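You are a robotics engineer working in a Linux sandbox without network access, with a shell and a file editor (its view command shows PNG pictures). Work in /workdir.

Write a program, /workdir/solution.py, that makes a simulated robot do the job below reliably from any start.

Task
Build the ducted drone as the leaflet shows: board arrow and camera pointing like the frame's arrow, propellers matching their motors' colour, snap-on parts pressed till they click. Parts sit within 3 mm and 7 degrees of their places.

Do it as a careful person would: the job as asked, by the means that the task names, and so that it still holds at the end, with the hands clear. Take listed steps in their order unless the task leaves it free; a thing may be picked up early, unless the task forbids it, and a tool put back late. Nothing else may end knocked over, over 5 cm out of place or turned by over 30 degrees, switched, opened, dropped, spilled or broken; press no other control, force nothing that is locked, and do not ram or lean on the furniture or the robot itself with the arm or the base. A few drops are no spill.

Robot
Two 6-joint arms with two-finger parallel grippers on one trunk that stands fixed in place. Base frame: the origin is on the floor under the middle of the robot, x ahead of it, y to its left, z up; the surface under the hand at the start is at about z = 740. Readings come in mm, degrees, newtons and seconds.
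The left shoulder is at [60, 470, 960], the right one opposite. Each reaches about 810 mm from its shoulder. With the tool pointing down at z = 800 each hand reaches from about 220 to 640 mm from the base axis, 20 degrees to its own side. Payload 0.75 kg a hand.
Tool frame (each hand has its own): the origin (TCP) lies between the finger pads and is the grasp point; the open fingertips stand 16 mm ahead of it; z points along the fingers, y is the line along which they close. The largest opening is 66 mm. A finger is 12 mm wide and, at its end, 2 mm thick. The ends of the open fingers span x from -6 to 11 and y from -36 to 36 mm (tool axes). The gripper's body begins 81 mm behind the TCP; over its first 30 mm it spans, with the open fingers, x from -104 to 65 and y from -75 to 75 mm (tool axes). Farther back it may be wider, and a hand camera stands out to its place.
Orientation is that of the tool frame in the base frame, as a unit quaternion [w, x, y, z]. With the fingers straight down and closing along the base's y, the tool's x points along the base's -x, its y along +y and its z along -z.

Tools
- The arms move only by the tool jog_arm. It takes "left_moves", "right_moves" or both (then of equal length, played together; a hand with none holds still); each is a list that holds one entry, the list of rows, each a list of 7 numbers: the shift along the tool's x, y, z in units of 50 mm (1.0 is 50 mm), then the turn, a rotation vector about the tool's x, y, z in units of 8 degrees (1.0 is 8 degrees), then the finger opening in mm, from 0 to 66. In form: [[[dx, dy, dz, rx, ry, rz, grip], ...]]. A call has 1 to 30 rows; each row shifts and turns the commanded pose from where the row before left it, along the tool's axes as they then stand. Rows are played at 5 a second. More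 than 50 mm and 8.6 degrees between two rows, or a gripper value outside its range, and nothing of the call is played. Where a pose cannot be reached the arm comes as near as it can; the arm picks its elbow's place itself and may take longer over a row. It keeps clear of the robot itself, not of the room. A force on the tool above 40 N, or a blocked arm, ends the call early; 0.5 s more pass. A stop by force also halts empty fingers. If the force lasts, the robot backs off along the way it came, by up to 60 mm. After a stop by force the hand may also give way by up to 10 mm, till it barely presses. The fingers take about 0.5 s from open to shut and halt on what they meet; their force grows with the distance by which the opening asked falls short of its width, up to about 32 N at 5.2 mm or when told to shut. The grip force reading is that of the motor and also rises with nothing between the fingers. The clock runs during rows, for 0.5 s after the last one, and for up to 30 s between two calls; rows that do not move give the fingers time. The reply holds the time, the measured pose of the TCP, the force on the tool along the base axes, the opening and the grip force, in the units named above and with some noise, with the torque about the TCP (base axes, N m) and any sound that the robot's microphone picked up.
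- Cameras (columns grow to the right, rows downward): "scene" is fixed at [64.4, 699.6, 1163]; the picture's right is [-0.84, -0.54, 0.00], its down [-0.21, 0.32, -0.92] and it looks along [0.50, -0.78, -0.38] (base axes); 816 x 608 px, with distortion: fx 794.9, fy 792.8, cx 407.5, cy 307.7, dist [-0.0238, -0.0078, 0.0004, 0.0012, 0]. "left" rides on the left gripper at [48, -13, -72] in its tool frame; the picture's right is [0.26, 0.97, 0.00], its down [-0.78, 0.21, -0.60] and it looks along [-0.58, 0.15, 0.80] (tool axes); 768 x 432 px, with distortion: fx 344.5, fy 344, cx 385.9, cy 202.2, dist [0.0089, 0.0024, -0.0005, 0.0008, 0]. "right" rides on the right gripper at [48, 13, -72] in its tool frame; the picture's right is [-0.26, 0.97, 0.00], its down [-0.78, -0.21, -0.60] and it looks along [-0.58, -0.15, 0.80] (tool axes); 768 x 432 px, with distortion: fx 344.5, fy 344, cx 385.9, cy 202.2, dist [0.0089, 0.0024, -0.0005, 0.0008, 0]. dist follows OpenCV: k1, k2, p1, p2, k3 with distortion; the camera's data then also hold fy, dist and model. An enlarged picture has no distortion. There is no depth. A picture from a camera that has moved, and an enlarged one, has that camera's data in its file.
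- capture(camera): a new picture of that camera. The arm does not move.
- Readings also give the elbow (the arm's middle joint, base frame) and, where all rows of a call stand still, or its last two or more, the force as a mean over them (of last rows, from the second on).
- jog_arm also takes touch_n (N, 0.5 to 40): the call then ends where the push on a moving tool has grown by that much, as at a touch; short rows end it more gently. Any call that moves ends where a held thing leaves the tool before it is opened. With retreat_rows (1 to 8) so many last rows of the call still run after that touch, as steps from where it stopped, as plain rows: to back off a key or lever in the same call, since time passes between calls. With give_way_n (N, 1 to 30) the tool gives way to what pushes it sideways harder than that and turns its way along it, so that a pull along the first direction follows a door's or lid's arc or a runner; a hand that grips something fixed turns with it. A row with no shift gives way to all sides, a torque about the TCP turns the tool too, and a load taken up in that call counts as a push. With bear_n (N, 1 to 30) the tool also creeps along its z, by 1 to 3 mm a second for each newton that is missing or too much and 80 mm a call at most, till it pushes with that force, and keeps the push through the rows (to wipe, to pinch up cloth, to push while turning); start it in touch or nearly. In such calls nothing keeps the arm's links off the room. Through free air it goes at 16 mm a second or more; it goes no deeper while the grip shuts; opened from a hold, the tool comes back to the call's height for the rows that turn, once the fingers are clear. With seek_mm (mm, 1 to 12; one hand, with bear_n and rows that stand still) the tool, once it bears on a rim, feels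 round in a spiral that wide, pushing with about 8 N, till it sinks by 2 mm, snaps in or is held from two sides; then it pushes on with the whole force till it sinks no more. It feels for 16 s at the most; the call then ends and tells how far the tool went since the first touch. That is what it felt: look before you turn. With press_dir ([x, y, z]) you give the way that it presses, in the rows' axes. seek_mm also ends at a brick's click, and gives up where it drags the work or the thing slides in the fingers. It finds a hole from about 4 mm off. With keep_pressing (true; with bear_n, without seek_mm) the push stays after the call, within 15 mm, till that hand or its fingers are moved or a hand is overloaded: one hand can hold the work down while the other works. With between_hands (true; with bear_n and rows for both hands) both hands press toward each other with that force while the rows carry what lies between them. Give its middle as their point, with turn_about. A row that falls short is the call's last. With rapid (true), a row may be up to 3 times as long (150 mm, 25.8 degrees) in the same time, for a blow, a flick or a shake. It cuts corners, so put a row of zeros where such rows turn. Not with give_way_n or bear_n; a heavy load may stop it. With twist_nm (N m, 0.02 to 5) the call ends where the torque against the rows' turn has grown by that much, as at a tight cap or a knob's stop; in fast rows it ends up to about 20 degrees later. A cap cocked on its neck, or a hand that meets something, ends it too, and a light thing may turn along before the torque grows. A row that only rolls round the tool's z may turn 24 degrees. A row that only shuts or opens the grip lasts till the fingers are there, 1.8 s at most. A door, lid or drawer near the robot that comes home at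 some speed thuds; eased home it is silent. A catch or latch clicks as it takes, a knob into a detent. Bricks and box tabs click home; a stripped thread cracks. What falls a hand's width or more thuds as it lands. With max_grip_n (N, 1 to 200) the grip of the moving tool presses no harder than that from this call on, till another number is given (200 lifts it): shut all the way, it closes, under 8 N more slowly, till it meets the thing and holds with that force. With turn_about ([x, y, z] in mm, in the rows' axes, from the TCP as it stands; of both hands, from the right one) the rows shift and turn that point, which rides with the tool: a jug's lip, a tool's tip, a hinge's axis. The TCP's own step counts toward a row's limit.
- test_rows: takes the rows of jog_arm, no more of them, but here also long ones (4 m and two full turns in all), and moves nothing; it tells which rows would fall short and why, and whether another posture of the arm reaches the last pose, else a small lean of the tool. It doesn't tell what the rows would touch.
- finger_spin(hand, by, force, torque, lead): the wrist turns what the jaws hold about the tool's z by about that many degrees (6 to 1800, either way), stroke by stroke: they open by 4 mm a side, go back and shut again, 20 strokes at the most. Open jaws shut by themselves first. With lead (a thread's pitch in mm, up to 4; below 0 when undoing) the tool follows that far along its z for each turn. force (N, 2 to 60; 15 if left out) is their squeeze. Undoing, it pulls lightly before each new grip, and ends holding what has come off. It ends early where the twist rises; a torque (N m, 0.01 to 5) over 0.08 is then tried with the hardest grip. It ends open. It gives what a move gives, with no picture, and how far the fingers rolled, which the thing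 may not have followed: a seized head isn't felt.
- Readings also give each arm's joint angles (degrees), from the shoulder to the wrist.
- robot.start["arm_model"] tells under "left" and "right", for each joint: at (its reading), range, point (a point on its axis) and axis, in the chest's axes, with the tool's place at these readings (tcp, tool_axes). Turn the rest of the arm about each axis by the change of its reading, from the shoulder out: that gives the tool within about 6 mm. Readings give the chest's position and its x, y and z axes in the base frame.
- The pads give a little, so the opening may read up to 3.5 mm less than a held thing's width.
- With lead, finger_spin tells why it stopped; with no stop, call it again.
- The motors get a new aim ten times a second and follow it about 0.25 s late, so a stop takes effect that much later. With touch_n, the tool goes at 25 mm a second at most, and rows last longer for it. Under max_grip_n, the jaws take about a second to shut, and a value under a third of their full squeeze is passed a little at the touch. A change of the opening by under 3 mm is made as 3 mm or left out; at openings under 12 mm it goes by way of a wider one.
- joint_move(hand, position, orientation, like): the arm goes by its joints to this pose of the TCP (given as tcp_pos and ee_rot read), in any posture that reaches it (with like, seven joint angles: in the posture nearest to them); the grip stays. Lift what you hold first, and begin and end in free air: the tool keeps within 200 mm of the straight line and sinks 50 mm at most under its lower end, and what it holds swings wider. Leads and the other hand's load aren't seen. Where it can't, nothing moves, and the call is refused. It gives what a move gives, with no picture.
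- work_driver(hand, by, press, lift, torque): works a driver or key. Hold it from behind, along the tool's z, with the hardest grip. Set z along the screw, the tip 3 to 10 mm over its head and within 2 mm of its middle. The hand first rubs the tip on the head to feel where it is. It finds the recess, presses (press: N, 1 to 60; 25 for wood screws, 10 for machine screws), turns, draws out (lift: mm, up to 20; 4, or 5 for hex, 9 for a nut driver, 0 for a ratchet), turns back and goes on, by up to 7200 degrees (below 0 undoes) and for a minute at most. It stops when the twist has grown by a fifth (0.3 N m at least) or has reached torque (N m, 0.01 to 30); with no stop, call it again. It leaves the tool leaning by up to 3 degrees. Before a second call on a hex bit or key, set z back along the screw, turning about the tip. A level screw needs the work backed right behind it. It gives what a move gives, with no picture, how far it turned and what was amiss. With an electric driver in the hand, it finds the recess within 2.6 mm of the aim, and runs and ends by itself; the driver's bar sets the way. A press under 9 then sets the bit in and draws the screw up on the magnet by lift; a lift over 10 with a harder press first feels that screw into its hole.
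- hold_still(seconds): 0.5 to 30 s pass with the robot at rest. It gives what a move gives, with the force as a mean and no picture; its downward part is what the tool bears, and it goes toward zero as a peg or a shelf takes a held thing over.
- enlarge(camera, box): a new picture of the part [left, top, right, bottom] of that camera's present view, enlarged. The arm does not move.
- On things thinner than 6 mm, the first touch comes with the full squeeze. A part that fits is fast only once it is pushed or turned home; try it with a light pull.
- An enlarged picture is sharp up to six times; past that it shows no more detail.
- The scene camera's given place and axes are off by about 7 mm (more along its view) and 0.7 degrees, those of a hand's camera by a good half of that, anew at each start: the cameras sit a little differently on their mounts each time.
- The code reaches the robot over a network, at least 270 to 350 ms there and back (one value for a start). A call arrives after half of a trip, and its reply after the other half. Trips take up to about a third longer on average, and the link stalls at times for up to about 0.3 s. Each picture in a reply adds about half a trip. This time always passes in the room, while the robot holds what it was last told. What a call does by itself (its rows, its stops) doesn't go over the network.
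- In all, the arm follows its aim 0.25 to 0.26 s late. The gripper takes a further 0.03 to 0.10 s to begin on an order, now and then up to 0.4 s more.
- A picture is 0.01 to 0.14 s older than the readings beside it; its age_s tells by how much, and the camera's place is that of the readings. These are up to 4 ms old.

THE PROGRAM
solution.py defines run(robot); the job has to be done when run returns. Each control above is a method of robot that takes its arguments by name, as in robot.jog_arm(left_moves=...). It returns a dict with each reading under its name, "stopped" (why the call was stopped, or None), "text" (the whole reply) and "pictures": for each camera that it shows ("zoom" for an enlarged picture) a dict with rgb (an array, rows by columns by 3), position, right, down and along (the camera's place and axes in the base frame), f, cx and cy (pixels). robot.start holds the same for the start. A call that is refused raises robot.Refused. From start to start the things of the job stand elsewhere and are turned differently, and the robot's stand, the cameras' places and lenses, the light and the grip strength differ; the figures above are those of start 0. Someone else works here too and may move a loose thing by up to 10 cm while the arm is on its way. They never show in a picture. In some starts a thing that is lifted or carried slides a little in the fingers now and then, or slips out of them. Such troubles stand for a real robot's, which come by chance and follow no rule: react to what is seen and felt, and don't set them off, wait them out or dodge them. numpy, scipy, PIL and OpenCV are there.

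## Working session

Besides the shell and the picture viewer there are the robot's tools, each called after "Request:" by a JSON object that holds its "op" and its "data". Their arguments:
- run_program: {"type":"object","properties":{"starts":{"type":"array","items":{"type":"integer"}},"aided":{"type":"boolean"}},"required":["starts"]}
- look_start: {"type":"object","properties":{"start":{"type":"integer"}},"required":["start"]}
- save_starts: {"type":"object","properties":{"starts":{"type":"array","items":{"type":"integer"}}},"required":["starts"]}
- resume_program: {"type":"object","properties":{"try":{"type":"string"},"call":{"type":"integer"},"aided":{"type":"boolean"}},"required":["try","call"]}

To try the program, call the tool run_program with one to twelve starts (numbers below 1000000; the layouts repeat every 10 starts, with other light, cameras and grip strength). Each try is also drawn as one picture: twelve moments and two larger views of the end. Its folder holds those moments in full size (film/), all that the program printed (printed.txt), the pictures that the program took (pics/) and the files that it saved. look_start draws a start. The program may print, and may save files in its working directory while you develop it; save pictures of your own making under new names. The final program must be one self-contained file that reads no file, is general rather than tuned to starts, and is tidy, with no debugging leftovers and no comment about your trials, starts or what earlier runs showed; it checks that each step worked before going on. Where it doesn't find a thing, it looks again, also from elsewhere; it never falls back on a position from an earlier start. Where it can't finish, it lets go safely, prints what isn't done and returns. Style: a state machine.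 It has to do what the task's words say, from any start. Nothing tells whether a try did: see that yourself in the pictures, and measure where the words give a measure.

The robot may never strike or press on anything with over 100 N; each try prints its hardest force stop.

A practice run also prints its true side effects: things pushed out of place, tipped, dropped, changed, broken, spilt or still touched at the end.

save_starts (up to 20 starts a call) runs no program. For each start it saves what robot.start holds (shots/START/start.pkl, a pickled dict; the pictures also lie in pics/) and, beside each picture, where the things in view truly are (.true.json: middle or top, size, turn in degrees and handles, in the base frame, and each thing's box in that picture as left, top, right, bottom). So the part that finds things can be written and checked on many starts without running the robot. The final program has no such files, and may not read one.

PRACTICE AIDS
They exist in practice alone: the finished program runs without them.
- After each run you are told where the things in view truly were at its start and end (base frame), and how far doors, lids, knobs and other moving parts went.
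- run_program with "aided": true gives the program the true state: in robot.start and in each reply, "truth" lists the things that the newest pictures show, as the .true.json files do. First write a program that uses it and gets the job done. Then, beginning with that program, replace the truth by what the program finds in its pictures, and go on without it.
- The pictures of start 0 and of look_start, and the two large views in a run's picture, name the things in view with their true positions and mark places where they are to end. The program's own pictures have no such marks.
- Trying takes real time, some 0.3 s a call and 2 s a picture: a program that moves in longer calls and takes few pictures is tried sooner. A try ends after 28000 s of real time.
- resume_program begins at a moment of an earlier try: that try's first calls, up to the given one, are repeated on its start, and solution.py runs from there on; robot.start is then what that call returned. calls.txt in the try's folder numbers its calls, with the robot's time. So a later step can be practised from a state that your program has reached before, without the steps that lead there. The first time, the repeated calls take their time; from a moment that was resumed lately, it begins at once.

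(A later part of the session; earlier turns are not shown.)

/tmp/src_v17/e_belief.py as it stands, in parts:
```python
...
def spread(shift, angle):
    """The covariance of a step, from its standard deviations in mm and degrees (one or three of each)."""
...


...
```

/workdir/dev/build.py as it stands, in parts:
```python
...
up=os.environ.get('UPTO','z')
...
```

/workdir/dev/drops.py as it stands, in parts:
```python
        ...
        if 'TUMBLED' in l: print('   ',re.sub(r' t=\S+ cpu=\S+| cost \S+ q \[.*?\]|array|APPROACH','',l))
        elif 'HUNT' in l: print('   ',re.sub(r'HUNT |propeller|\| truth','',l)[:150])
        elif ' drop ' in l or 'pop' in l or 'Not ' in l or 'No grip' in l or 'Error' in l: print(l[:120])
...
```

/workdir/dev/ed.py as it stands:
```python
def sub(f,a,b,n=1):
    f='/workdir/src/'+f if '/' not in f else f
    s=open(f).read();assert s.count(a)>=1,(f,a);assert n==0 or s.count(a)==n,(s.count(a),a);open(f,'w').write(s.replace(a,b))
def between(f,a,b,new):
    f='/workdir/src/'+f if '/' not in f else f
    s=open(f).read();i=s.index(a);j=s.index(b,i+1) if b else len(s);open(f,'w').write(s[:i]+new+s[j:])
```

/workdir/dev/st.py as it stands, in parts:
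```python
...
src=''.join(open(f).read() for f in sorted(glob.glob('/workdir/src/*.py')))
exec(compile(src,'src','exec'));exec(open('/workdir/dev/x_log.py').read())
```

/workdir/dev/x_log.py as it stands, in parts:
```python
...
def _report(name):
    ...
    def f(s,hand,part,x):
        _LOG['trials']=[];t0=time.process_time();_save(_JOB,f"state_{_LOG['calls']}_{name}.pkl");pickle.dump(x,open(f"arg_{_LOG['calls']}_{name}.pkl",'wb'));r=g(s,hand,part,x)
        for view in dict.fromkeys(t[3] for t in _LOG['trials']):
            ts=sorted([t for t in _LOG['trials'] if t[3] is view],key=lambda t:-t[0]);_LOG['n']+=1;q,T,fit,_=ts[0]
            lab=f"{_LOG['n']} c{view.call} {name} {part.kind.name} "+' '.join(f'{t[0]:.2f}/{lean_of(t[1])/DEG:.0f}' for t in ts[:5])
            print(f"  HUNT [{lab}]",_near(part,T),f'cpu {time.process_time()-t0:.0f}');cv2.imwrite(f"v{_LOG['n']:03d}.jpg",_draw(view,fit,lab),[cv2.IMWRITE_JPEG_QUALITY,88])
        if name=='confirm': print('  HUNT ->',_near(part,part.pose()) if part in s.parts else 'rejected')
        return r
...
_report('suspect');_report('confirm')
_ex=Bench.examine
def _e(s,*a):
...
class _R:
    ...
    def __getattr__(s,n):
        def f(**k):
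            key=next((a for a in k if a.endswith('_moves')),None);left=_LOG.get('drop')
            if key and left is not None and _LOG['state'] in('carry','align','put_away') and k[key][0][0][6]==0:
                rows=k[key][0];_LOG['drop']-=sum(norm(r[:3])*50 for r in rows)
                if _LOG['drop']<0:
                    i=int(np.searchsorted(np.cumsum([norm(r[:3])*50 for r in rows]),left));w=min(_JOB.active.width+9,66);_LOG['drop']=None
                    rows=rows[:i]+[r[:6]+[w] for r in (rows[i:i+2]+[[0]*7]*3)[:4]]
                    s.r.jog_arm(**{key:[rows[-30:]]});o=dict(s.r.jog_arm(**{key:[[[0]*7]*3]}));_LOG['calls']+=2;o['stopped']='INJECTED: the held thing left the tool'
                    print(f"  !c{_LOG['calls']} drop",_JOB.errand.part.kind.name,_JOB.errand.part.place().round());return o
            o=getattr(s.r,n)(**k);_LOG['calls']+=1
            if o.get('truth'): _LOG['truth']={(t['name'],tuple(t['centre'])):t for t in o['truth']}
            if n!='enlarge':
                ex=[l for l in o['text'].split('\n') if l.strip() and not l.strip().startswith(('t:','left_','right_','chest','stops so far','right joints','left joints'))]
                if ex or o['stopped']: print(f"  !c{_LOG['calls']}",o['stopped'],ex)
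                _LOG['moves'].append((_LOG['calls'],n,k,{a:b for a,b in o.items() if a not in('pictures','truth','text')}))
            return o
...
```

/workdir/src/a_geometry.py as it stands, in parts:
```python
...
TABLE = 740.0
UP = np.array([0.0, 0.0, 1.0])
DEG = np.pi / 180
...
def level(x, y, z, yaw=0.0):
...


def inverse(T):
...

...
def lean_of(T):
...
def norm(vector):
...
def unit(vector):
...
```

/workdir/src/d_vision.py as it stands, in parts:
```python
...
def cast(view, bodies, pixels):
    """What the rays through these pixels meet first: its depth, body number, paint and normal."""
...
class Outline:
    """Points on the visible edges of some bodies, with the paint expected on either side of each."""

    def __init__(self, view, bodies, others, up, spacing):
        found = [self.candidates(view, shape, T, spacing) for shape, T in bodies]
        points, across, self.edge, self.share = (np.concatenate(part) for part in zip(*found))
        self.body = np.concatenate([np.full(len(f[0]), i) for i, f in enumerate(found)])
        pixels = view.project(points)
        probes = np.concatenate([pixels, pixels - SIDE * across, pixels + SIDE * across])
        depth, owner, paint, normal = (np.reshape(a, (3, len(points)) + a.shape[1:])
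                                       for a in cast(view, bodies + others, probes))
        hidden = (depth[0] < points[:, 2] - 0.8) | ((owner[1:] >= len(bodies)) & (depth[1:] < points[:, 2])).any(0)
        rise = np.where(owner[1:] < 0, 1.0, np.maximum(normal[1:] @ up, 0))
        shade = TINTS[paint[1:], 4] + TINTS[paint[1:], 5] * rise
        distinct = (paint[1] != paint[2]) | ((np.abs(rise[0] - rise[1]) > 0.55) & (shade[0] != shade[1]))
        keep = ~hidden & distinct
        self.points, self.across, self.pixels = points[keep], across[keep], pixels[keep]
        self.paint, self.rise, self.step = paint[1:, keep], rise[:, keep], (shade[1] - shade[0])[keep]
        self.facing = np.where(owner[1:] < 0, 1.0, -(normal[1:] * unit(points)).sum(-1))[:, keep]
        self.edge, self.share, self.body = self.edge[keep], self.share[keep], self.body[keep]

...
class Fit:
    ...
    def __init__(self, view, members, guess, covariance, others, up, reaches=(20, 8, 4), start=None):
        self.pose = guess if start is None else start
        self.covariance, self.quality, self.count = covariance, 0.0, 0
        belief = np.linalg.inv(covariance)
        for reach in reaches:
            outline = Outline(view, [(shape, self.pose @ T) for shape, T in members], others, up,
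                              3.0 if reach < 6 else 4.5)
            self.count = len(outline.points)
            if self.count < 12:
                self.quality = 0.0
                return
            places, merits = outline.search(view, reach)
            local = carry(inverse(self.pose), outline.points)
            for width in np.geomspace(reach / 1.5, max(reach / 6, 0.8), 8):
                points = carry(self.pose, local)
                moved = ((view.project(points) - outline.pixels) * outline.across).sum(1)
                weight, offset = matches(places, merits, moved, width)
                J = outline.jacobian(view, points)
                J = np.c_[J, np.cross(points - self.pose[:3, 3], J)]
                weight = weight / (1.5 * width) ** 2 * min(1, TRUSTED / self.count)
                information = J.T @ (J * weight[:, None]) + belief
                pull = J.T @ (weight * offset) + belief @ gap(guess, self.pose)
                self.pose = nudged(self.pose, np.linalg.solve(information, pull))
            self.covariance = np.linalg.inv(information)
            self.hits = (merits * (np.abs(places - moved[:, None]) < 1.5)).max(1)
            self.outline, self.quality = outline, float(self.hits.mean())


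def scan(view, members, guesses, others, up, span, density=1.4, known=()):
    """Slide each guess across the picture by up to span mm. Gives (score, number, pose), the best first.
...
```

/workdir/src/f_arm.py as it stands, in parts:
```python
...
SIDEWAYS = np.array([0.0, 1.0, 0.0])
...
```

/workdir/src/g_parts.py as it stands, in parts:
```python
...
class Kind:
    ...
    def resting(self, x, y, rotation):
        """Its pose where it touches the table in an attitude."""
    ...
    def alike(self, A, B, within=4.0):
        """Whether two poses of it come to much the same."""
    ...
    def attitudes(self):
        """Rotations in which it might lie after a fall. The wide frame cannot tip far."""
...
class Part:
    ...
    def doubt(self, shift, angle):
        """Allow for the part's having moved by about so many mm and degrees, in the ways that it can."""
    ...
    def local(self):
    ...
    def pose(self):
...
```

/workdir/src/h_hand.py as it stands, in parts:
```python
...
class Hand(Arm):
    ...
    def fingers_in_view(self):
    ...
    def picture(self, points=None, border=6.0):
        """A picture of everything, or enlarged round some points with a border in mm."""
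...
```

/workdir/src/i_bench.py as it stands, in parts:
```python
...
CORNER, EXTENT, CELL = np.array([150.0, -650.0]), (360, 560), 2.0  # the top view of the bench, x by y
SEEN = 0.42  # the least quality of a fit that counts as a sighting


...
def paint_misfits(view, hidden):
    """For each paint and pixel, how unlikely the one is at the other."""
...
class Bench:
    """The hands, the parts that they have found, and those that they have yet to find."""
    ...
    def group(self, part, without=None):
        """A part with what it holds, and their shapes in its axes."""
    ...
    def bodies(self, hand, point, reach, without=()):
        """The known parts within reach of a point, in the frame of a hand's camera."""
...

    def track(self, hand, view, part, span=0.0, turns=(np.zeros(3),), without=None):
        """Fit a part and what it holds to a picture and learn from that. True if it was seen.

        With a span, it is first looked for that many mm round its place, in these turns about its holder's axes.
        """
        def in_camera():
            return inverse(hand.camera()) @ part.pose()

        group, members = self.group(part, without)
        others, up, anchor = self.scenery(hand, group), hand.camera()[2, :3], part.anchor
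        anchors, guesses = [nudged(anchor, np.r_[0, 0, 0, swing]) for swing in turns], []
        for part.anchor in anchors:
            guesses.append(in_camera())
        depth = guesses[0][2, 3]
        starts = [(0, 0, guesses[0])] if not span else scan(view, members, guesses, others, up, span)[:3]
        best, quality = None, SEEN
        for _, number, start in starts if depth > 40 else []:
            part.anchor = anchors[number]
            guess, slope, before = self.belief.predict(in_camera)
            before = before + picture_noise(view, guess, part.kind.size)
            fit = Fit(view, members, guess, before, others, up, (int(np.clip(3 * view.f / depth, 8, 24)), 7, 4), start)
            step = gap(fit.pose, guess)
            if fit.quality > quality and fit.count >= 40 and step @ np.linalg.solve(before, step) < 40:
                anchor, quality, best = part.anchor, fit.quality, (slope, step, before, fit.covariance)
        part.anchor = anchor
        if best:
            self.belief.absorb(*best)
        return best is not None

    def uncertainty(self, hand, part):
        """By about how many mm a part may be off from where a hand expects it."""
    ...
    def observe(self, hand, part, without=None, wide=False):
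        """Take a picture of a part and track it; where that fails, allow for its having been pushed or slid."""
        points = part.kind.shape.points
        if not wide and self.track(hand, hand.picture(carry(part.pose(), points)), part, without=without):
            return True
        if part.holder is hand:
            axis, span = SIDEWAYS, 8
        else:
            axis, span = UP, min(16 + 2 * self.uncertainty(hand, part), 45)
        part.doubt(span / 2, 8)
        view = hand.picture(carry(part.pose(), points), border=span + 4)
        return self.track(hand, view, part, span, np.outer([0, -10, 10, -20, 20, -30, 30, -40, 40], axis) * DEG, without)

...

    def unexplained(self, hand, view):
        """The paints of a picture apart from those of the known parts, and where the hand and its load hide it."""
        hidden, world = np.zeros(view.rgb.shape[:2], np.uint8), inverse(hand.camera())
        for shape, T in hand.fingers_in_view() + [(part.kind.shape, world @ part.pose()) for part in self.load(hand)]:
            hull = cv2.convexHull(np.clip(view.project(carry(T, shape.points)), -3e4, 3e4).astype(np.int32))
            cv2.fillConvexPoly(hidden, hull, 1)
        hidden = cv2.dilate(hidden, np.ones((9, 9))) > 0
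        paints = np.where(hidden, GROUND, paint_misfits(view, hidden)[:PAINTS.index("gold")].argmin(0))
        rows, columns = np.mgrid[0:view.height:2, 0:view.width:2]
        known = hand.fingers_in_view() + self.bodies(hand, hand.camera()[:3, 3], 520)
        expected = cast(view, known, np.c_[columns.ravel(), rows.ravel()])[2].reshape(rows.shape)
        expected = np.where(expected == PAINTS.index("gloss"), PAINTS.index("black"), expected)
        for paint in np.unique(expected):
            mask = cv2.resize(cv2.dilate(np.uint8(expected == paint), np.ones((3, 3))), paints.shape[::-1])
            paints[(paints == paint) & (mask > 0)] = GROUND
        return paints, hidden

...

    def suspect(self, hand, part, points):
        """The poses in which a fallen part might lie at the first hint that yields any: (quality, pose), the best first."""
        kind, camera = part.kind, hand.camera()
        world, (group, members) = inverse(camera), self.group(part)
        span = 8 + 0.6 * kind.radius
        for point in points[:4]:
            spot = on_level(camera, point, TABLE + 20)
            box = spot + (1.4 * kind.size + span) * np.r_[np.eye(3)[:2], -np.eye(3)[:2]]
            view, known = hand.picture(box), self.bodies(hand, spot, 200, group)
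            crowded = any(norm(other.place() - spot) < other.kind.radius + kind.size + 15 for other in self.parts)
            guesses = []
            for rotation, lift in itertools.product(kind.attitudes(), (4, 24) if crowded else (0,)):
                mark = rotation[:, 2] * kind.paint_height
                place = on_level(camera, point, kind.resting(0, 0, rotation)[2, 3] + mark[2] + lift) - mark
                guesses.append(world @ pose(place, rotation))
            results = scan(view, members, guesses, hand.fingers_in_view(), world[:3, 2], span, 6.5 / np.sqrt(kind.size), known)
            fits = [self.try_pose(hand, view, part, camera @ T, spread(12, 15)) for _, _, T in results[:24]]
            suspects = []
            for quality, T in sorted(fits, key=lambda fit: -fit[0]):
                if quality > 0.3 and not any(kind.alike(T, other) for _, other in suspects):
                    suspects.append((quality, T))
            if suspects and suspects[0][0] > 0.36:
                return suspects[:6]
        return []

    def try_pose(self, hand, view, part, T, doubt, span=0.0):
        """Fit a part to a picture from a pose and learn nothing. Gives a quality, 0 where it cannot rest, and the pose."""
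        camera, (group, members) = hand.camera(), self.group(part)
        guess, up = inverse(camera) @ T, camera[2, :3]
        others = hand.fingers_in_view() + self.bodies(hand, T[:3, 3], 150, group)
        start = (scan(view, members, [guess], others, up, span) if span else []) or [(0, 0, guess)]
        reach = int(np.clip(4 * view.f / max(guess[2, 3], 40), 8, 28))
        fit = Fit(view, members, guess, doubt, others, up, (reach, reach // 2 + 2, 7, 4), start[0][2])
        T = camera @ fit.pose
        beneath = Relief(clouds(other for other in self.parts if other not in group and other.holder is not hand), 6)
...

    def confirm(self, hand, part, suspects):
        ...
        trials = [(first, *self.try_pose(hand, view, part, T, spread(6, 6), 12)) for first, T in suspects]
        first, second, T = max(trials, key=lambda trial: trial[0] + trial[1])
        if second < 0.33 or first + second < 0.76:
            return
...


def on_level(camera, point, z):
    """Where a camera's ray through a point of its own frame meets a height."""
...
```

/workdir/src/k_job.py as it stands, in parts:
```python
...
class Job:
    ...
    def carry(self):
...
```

```bash
cd /workdir; cat > /tmp/e2.py <<'E'
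import sys;sys.path.insert(0,'dev')
from ed import *
sub('d_vision.py','''        self.facing = np.where(owner[1:] < 0, 1.0, -(normal[1:] * unit(points)).sum(-1))[:, keep]
''','''        facing = np.where(owner[1:] < 0, 1.0, -(normal[1:] * unit(points)).sum(-1)).min(0)
        self.clarity = (np.clip(facing / 0.35, 0.3, 1) * np.where(paint[1] == paint[2], 0.5, 1))[keep]
''')
sub('d_vision.py','''    """Points on the visible edges of some bodies, with the paint expected on either side of each."""
''','''    """Points on the visible edges of some bodies, with the paint expected on either side of each.

    Their clarity is low within one paint, and beside a face that is seen at a slant and so mirrors its surroundings.
    """
''')
sub('d_vision.py','float(self.hits.mean())','float(np.average(self.hits, weights=outline.clarity))')
sub('i_bench.py','''SEEN = 0.42  # the least quality of a fit that counts as a sighting
''','''SEEN, SURE = 0.4, 0.55  # the least quality of a fit that counts as a sighting, and of one that needs no second look
''')
sub('i_bench.py','turns=(np.zeros(3),), without=None):','turns=(np.zeros(3),), without=None, least=SEEN):')
sub('i_bench.py','best, quality = None, SEEN','best, quality = None, least')
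between('i_bench.py','        if not wide and self.track(','    def unexplained','''        if not wide and self.track(hand, hand.picture(carry(part.pose(), points)), part, without=without, least=SURE):
            return True
        angles = np.array([0, -10, 10, -20, 20, -30, 30, -40, 40]) * DEG
        if part.holder is hand:
            span, turns = 8, np.r_[np.outer(angles, SIDEWAYS), np.outer(angles[1:], part.local()[:3, 2])]
        else:
            span, turns = min(16 + 2 * self.uncertainty(hand, part), 45), np.outer(angles, UP)
        part.doubt(span / 2, 8)
        return self.track(hand, hand.picture(carry(part.pose(), points), border=span + 4), part, span, turns, without)

    def mispainted(self, hand, view, part, poses):
        """For some poses of a part: how many square mm of a picture do not show the paints that they then should."""
        pixels = np.mgrid[0:view.width:3, 0:view.height:3].reshape(2, -1).T
        misfits = paint_misfits(view, np.zeros(view.rgb.shape[:2], bool))[:, pixels[:, 1], pixels[:, 0]]
        misfits = np.minimum(misfits - misfits.min(0), 8) / 8
        world, (group, members) = inverse(hand.camera()), self.group(part)
        others = hand.fingers_in_view() + self.bodies(hand, poses[0][:3, 3], 200, group)
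        paints = [cast(view, [(shape, world @ T @ M) for shape, M in members] + others, pixels)[2] for T in poses]
        return np.take_along_axis(misfits, np.array(paints), 0).sum(1) * (3 * (world @ poses[0])[2, 3] / view.f) ** 2

    def orient(self, hand, part):
        """Of the turns in which a part has much the same outline, take the one whose paints are seen, if one is clear."""
        view = hand.picture(carry(part.pose(), part.kind.shape.points))
        turns = [level(0, 0, 0, angle * DEG) for angle in (0, *part.kind.lookalikes)]
        areas = self.mispainted(hand, view, part, [part.pose() @ swing for swing in turns])
        print("   votes", part.kind.name, areas - areas.min())
        best, second = np.argsort(areas)[:2]
        if best:
            part.anchor = part.anchor @ turns[best]
            part.doubt(2, 4)
        part.oriented = areas[second] - areas[best] > 12

''')
between('i_bench.py','    def suspect(','    def try_pose','''    def suspect(self, hand, part, points):
        """The poses in which a fallen part might lie at some hints, as (quality, pose) with the best first."""
        kind, suspects = part.kind, []
        for point in points[:4]:
            for quality, T in self.poses_at(hand, part, point):
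                if quality > 0.3 and not any(kind.alike(T, other) for _, other in suspects):
                    suspects.append((quality, T))
            suspects.sort(key=lambda suspect: -suspect[0])
            if suspects and suspects[0][0] > 0.6:
                break
        if not suspects or suspects[0][0] < 0.36:
            return []
        return [(quality, T) for quality, T in suspects if norm(T[:3, 3] - suspects[0][1][:3, 3]) < 2.5 * kind.size][:6]

    def poses_at(self, hand, part, point):
        """Try a part in all attitudes where a ray hints at it. Gives (quality, pose), the best first."""
        kind, camera = part.kind, hand.camera()
        world, (group, members) = inverse(camera), self.group(part)
        span, spot = 8 + 0.6 * kind.radius, on_level(camera, point, TABLE + 20)
        view = hand.picture(spot + (1.4 * kind.size + span) * np.r_[np.eye(3)[:2], -np.eye(3)[:2]])
        crowded = any(norm(other.place() - spot) < other.kind.radius + kind.size + 15 for other in self.parts)
        guesses, known = [], self.bodies(hand, spot, 200, group)
        for rotation, lift in itertools.product(kind.attitudes(), (4, 24) if crowded else (0,)):
            mark = rotation[:, 2] * kind.paint_height
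            place = on_level(camera, point, kind.resting(0, 0, rotation)[2, 3] + mark[2] + lift) - mark
            guesses.append(world @ pose(place, rotation))
        results = scan(view, members, guesses, hand.fingers_in_view(), world[:3, 2], span, 6.5 / np.sqrt(kind.size), known)
        fits = [self.try_pose(hand, view, part, camera @ T, spread(12, 15)) for _, _, T in results[:24]]
        return sorted(fits, key=lambda fit: -fit[0])

''')
sub('i_bench.py','''        first, second, T = max(trials, key=lambda trial: trial[0] + trial[1])
''','''        areas = self.mispainted(hand, view, part, [T for _, _, T in trials])
        merits = np.array([first + second for first, second, _ in trials]) - 0.3 * areas / kind.size ** 2
        first, second, T = trials[np.argmax(merits)]
''')
sub('/workdir/dev/x_log.py',"        if name=='confirm': print(","        if name=='confirm': print('  areas',_LOG.get('areas'))\n        if name=='confirm': print(")
sub('/workdir/dev/x_log.py',"_ex=Bench.examine","""_mp=Bench.mispainted
def _m(s,hand,view,part,poses):
    r=_mp(s,hand,view,part,poses);_LOG['areas']=[f'{a:.2f}/{lean_of(T)/DEG:.0f}' for a,T in zip(0.3*(r-r.min())/part.kind.size**2,poses)];return r
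Bench.mispainted=_m
_ex=Bench.examine""")
sub('/workdir/dev/drops.py',"elif 'HUNT' in l:","elif 'HUNT' in l or l.startswith('  areas'):")
E
python3 /tmp/e2.py; python3 dev/build.py dev/x_log.py; grep -n "votes" runs/018*/log.txt | head -20
```

```text
2269 lines
runs/018_start10/log.txt:57:   votes frame [   0.   3452.37  425.87 3419.2 ]
runs/018_start10/log.txt:75:   votes flight board [ 0.   39.36 75.26 47.49]
runs/018_start10/log.txt:103:   votes canopy [  0.   182.91]
runs/018_start14/log.txt:84:   votes frame [   0.   3313.08  429.53 3287.69]
runs/018_start14/log.txt:102:   votes flight board [ 0.   43.16 69.97 46.81]
runs/018_start14/log.txt:129:   votes canopy [  0.   173.88]
runs/018_start15/log.txt:92:   votes frame [   0.   3450.64  422.85 3419.17]
runs/018_start15/log.txt:111:   votes flight board [ 0.   68.97 91.39 69.46]
runs/018_start15/log.txt:139:   votes canopy [  0.   184.18]
runs/018_start15/log.txt:169:   votes canopy [  0.   135.57]
runs/018_start16/log.txt:90:   votes frame [   0.   3367.28  405.26 3342.54]
runs/018_start16/log.txt:113:   votes frame [ 410.95 3376.48    0.   3399.05]
runs/018_start16/log.txt:131:   votes flight board [ 0.   77.96 90.89 65.95]
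runs/018_start16/log.txt:154:   votes flight board [ 0.   78.19 92.83 72.64]
runs/018_start16/log.txt:181:   votes canopy [  0.   177.53]
```

```bash
cd /workdir; cat > /tmp/e3.py <<'E'
import sys;sys.path.insert(0,'dev')
from ed import *
sub('i_bench.py','''        merits = np.array([first + second for first, second, _ in trials]) - 0.3 * areas / kind.size ** 2
''','''        merits = [first + second for first, second, _ in trials] - np.minimum((areas - areas.min()) / 500, 0.2)
''')
sub('/workdir/dev/x_log.py',"0.3*(r-r.min())/part.kind.size**2","(r-r.min())/500")
sub('/workdir/dev/x_log.py',"rows=rows[:i]+[r[:6]+[w] for r in (rows[i:i+2]+[[0]*7]*3)[:4]]",
"""up=_JOB.active.read[2,:3]*_RNG.uniform(*globals().get('LIFT',(0,0)))/150;tw=_RNG.normal(0,globals().get('TWIST',0),2)/24
                    rows=rows[:i]+[[*up.tolist(),*tw.clip(-.7,.7).tolist(),0,0]]*3+[r[:6]+[w] for r in (rows[i:i+2]+[[0]*7]*3)[:4]]""")
E
python3 /tmp/e3.py; cat > dev/x_drop.py <<'E'
DROPS=dict(frame=0,board=.6,canopy=.6,duct=.15,propeller=.4,battery=.9,antenna=.9);LIFT=(15,50);TWIST=12
E
python3 dev/build.py dev/x_log.py dev/x_drop.py
```

```text
2273 lines
```

Request:
{"op": "run_program", "data": {"starts": [2,3,5,7], "aided": true}}

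```text
start 2: the program ran to its end; ended at 3134 s after 1980 calls; force stops 0; side effects: none; picture: runs/019_start2/film.png
truly, at the start (base frame, mm): ducted drone frame middle [555.0, -118.0, 756.0], turned -95.0 degrees; flight board middle [468.0, -388.0, 746.0], turned -72.0 degrees; propeller duct middle [367.0, 0.0, 753.0], turned -73.0 degrees; propeller duct middle [372.0, -217.0, 753.0], turned -120.0 degrees; propeller duct middle [634.0, -310.0, 753.0], turned -91.0 degrees; propeller duct middle [654.0, 93.0, 753.0], turned -80.0 degrees; push-on propeller middle [460.0, 124.0, 748.0], turned -79.0 degrees; push-on propeller middle [676.0, 214.0, 748.0], turned -81.0 degrees; push-on propeller middle [601.0, 208.0, 748.0], turned -79.0 degrees; push-on propeller middle [462.0, 218.0, 748.0], turned -67.0 degrees; camera canopy middle [631.0, -398.0, 754.0], turned -104.0 degrees; clip-in battery middle [530.0, -399.0, 749.0], turned -4.0 degrees; video antenna middle [570.0, 135.0, 762.0], turned -122.0 degrees; thumb nut middle [450.0, 337.0, 746.0], turned -90.0 degrees; thumb nut middle [508.0, 337.0, 746.0], turned -90.0 degrees; spacer middle [450.0, 387.0, 752.0], turned -90.0 degrees
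truly, at the end (base frame, mm): ducted drone frame middle [414.0, -182.0, 756.0], turned -49.0 degrees; propeller duct middle [411.0, -261.0, 760.0], turned -49.0 degrees; propeller duct middle [335.0, -173.0, 760.0], turned -140.0 degrees; propeller duct middle [493.0, -191.0, 760.0], turned -50.0 degrees; propeller duct middle [417.0, -103.0, 760.0], turned -139.0 degrees; push-on propeller middle [335.0, -173.0, 772.0], turned 130.0 degrees; push-on propeller middle [417.0, -103.0, 772.0], turned 131.0 degrees; push-on propeller middle [493.0, -191.0, 772.0], turned 130.0 degrees; push-on propeller middle [411.0, -261.0, 772.0], turned 131.0 degrees; camera canopy middle [414.0, -183.0, 762.0], turned -49.0 degrees; clip-in battery middle [414.0, -182.0, 780.0], turned -49.0 degrees; video antenna middle [451.0, -150.0, 770.0], turned 64.0 degrees; spacer middle [450.0, 387.0, 752.0], turned -90.0 degrees; thumb nut middle [450.0, 337.0, 746.0], turned -90.0 degrees; top plate middle [480.0, 475.0, 748.0], turned -95.0 degrees; spacer middle [508.0, 387.0, 752.0], turned -90.0 degrees
Setback: the fingers did not get down round the canopy
Setback: the fingers did not get down round the canopy
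Setback: the fingers did not get down round the canopy
The drone is built.

start 3: the program ran to its end; ended at 1836 s after 1163 calls; force stops 0; side effects: none; picture: runs/019_start3/film.png
truly, at the start (base frame, mm): ducted drone frame middle [566.0, -56.0, 756.0], turned -108.0 degrees; flight board middle [449.0, -356.0, 746.0], turned -84.0 degrees; propeller duct middle [393.0, 67.0, 753.0], turned -92.0 degrees; propeller duct middle [394.0, -173.0, 753.0], turned -57.0 degrees; propeller duct middle [592.0, -249.0, 753.0], turned -116.0 degrees; propeller duct middle [630.0, 99.0, 753.0], turned -86.0 degrees; push-on propeller middle [452.0, 166.0, 748.0], turned -107.0 degrees; push-on propeller middle [579.0, 246.0, 748.0], turned -106.0 degrees; push-on propeller middle [644.0, 218.0, 748.0], turned -102.0 degrees; push-on propeller middle [530.0, 141.0, 748.0], turned -76.0 degrees; camera canopy middle [614.0, -356.0, 754.0], turned -102.0 degrees; clip-in battery middle [527.0, -423.0, 749.0], turned -10.0 degrees; video antenna middle [712.0, 208.0, 762.0], turned -76.0 degrees; thumb nut middle [450.0, 337.0, 746.0], turned -90.0 degrees; thumb nut middle [508.0, 337.0, 746.0], turned -90.0 degrees; spacer middle [450.0, 387.0, 752.0], turned -90.0 degrees
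truly, at the end (base frame, mm): ducted drone frame middle [408.0, -179.0, 756.0], turned -49.0 degrees; propeller duct middle [487.0, -188.0, 760.0], turned -139.0 degrees; propeller duct middle [404.0, -259.0, 760.0], turned -50.0 degrees; propeller duct middle [329.0, -170.0, 760.0], turned -139.0 degrees; propeller duct middle [411.0, -100.0, 760.0], turned -139.0 degrees; push-on propeller middle [329.0, -170.0, 772.0], turned 130.0 degrees; push-on propeller middle [404.0, -259.0, 772.0], turned 131.0 degrees; push-on propeller middle [487.0, -188.0, 772.0], turned 130.0 degrees; push-on propeller middle [422.0, -80.0, 756.0], turned -174.0 degrees; camera canopy middle [407.0, -180.0, 762.0], turned -49.0 degrees; clip-in battery middle [527.0, -423.0, 749.0], turned -10.0 degrees; video antenna middle [712.0, 208.0, 762.0], turned -76.0 degrees; spacer middle [450.0, 387.0, 752.0], turned -90.0 degrees; thumb nut middle [450.0, 337.0, 746.0], turned -90.0 degrees; spacer middle [508.0, 387.0, 752.0], turned -90.0 degrees; top plate middle [480.0, 475.0, 748.0], turned -95.0 degrees
No grip was found.
Not done: green propeller, battery, antenna

start 5: the program ran to its end; ended at 11087 s after 6019 calls; force stops 12, the hardest at 49 N; side effects: none; picture: runs/019_start5/film.png
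truly, at the start (base frame, mm): ducted drone frame middle [561.0, -122.0, 756.0], turned -91.0 degrees; flight board middle [324.0, -356.0, 746.0], turned -79.0 degrees; propeller duct middle [398.0, 54.0, 753.0], turned -67.0 degrees; propeller duct middle [402.0, -255.0, 753.0], turned -68.0 degrees; propeller duct middle [578.0, -258.0, 753.0], turned -92.0 degrees; propeller duct middle [520.0, 81.0, 753.0], turned -76.0 degrees; push-on propeller middle [322.0, 196.0, 748.0], turned -50.0 degrees; push-on propeller middle [607.0, 242.0, 748.0], turned -98.0 degrees; push-on propeller middle [612.0, 90.0, 748.0], turned -101.0 degrees; push-on propeller middle [479.0, 225.0, 748.0], turned -109.0 degrees; camera canopy middle [610.0, -416.0, 754.0], turned -89.0 degrees; clip-in battery middle [547.0, -366.0, 749.0], turned 6.0 degrees; video antenna middle [662.0, 257.0, 762.0], turned -63.0 degrees; thumb nut middle [450.0, 337.0, 746.0], turned -90.0 degrees; thumb nut middle [508.0, 337.0, 746.0], turned -90.0 degrees; spacer middle [450.0, 387.0, 752.0], turned -90.0 degrees
truly, at the end (base frame, mm): ducted drone frame middle [415.0, -170.0, 756.0], turned -49.0 degrees; propeller duct middle [250.0, -386.0, 783.0], turned -160.0 degrees; propeller duct middle [336.0, -161.0, 760.0], turned -52.0 degrees; propeller duct middle [412.0, -249.0, 760.0], turned -48.0 degrees; propeller duct middle [494.0, -178.0, 760.0], turned -139.0 degrees; push-on propeller middle [322.0, 196.0, 748.0], turned -50.0 degrees; push-on propeller middle [607.0, 242.0, 748.0], turned -98.0 degrees; push-on propeller middle [612.0, 90.0, 748.0], turned -101.0 degrees; push-on propeller middle [479.0, 225.0, 748.0], turned -109.0 degrees; camera canopy middle [414.0, -170.0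, 762.0], turned -49.0 degrees; clip-in battery middle [554.0, -363.0, 749.0], turned 17.0 degrees; video antenna middle [662.0, 257.0, 762.0], turned -63.0 degrees; spacer middle [450.0, 387.0, 752.0], turned -90.0 degrees; thumb nut middle [450.0, 337.0, 746.0], turned -90.0 degrees; top plate middle [480.0, 475.0, 748.0], turned -95.0 degrees; spacer middle [508.0, 387.0, 752.0], turned -90.0 degrees
mande
Setback: the duct is not seen in the hand
Setback: the duct is not seen in the hand
Setback: the arm was stopped: stopped in row 2 (right hand): the force on the tool passed its limit at 40 N (the readings are from after the stop); the commande
Setback: the duct is not seen in the hand
Setback: the arm was stopped: stopped in row 2 (right hand): the force on the tool passed its limit at 40 N (the readings are from after the stop); the commande
Setback: the arm was stopped: stopped in row 2 (right hand): the force on the tool passed its limit at 40 N (the readings are from after the stop); the commande
Setback: the arm was stopped: stopped in row 2 (right hand): the force on the tool passed its limit at 40 N (the readings are from after the stop); the commande
Setback: the arm was stopped: stopped in row 2 (right hand): the force on the tool passed its limit at 40 N (the readings are from after the stop); the commande
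Setback: the arm was stopped: stopped in row 2 (right hand): the force on the tool passed its limit at 40 N (the readings are from after the stop); the commande
Setback: the duct is not seen in the hand
Setback: the arm was stopped: stopped in row 2 (right hand): the force on the tool passed its limit at 40 N (the readings are from after the stop); the commande
Setback: the arm was stopped: stopped in row 8 (right hand): the held thing left the tool; the commanded pose is now the measured one
Setback: the arm was stopped: stopped in row 2 (right hand): the force on the tool passed its limit at 40 N (the readings are from after the stop); the commande
Setback: the arm was stopped: stopped in row 2 (right hand): the force on the tool passed its limit at 40 N (the readings are from after the stop); the commande
Setback: the duct was lost from sight
Setback: the arm was stopped: stopped in row 14 (right hand): the force on the tool passed its limit at 49 N (the readings are from after the stop); the command
Setback: the duct was lost from sight
Setback: the duct was lost from sight
Setback: the frame is not where it was
Setback: the arm was stopped: stopped in row 9 (right hand): the held thing left the tool; the commanded pose is now the measured one
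Setback: the arm was stopped: stopped in row 6 (right hand): the held thing left the tool; the commanded pose is now the measured one
Setback: the frame was lost from sight
No grip was found.
Not done: duct, green propeller, orange propeller, orange propeller, green propeller, battery, antenna

start 7: the program ran to its end; ended at 3588 s after 2095 calls; force stops 1, the hardest at 40 N; side effects: none; picture: runs/019_start7/film.png
truly, at the start (base frame, mm): ducted drone frame middle [587.0, -107.0, 756.0], turned -75.0 degrees; flight board middle [496.0, -429.0, 746.0], turned -104.0 degrees; propeller duct middle [500.0, 65.0, 753.0], turned -112.0 degrees; propeller duct middle [418.0, -257.0, 753.0], turned -114.0 degrees; propeller duct middle [624.0, -265.0, 753.0], turned -96.0 degrees; propeller duct middle [637.0, 60.0, 753.0], turned -92.0 degrees; push-on propeller middle [423.0, 239.0, 748.0], turned -111.0 degrees; push-on propeller middle [553.0, 258.0, 748.0], turned -78.0 degrees; push-on propeller middle [623.0, 240.0, 748.0], turned -67.0 degrees; push-on propeller middle [501.0, 195.0, 748.0], turned -111.0 degrees; camera canopy middle [645.0, -353.0, 754.0], turned -84.0 degrees; clip-in battery middle [553.0, -395.0, 749.0], turned 25.0 degrees; video antenna middle [656.0, 176.0, 762.0], turned -118.0 degrees; thumb nut middle [450.0, 337.0, 746.0], turned -90.0 degrees
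truly, at the end (base frame, mm): ducted drone frame middle [417.0, -173.0, 756.0], turned -51.0 degrees; propeller duct middle [338.0, -163.0, 760.0], turned -140.0 degrees; propeller duct middle [412.0, -252.0, 760.0], turned -140.0 degrees; propeller duct middle [495.0, -184.0, 760.0], turned -51.0 degrees; propeller duct middle [422.0, -94.0, 760.0], turned 130.0 degrees; push-on propeller middle [338.0, -163.0, 772.0], turned 129.0 degrees; push-on propeller middle [422.0, -94.0, 772.0], turned 130.0 degrees; push-on propeller middle [495.0, -184.0, 772.0], turned 129.0 degrees; push-on propeller middle [412.0, -252.0, 772.0], turned 129.0 degrees; camera canopy middle [416.0, -174.0, 762.0], turned -51.0 degrees; clip-in battery middle [417.0, -173.0, 780.0], turned -50.0 degrees; video antenna middle [455.0, -142.0, 770.0], turned -80.0 degrees; spacer middle [450.0, 387.0, 752.0], turned -90.0 degrees; thumb nut middle [450.0, 337.0, 746.0], turned -90.0 degrees; top plate middle [480.0, 475.0, 748.0], turned -95.0 degrees; spacer middle [508.0, 387.0, 752.0], turned -90.0 degrees
Setback: the arm was stopped: stopped in row 7 (right hand): the force on the tool passed its limit at 40 N (the readings are from after the stop); the commande
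The drone is built.
```

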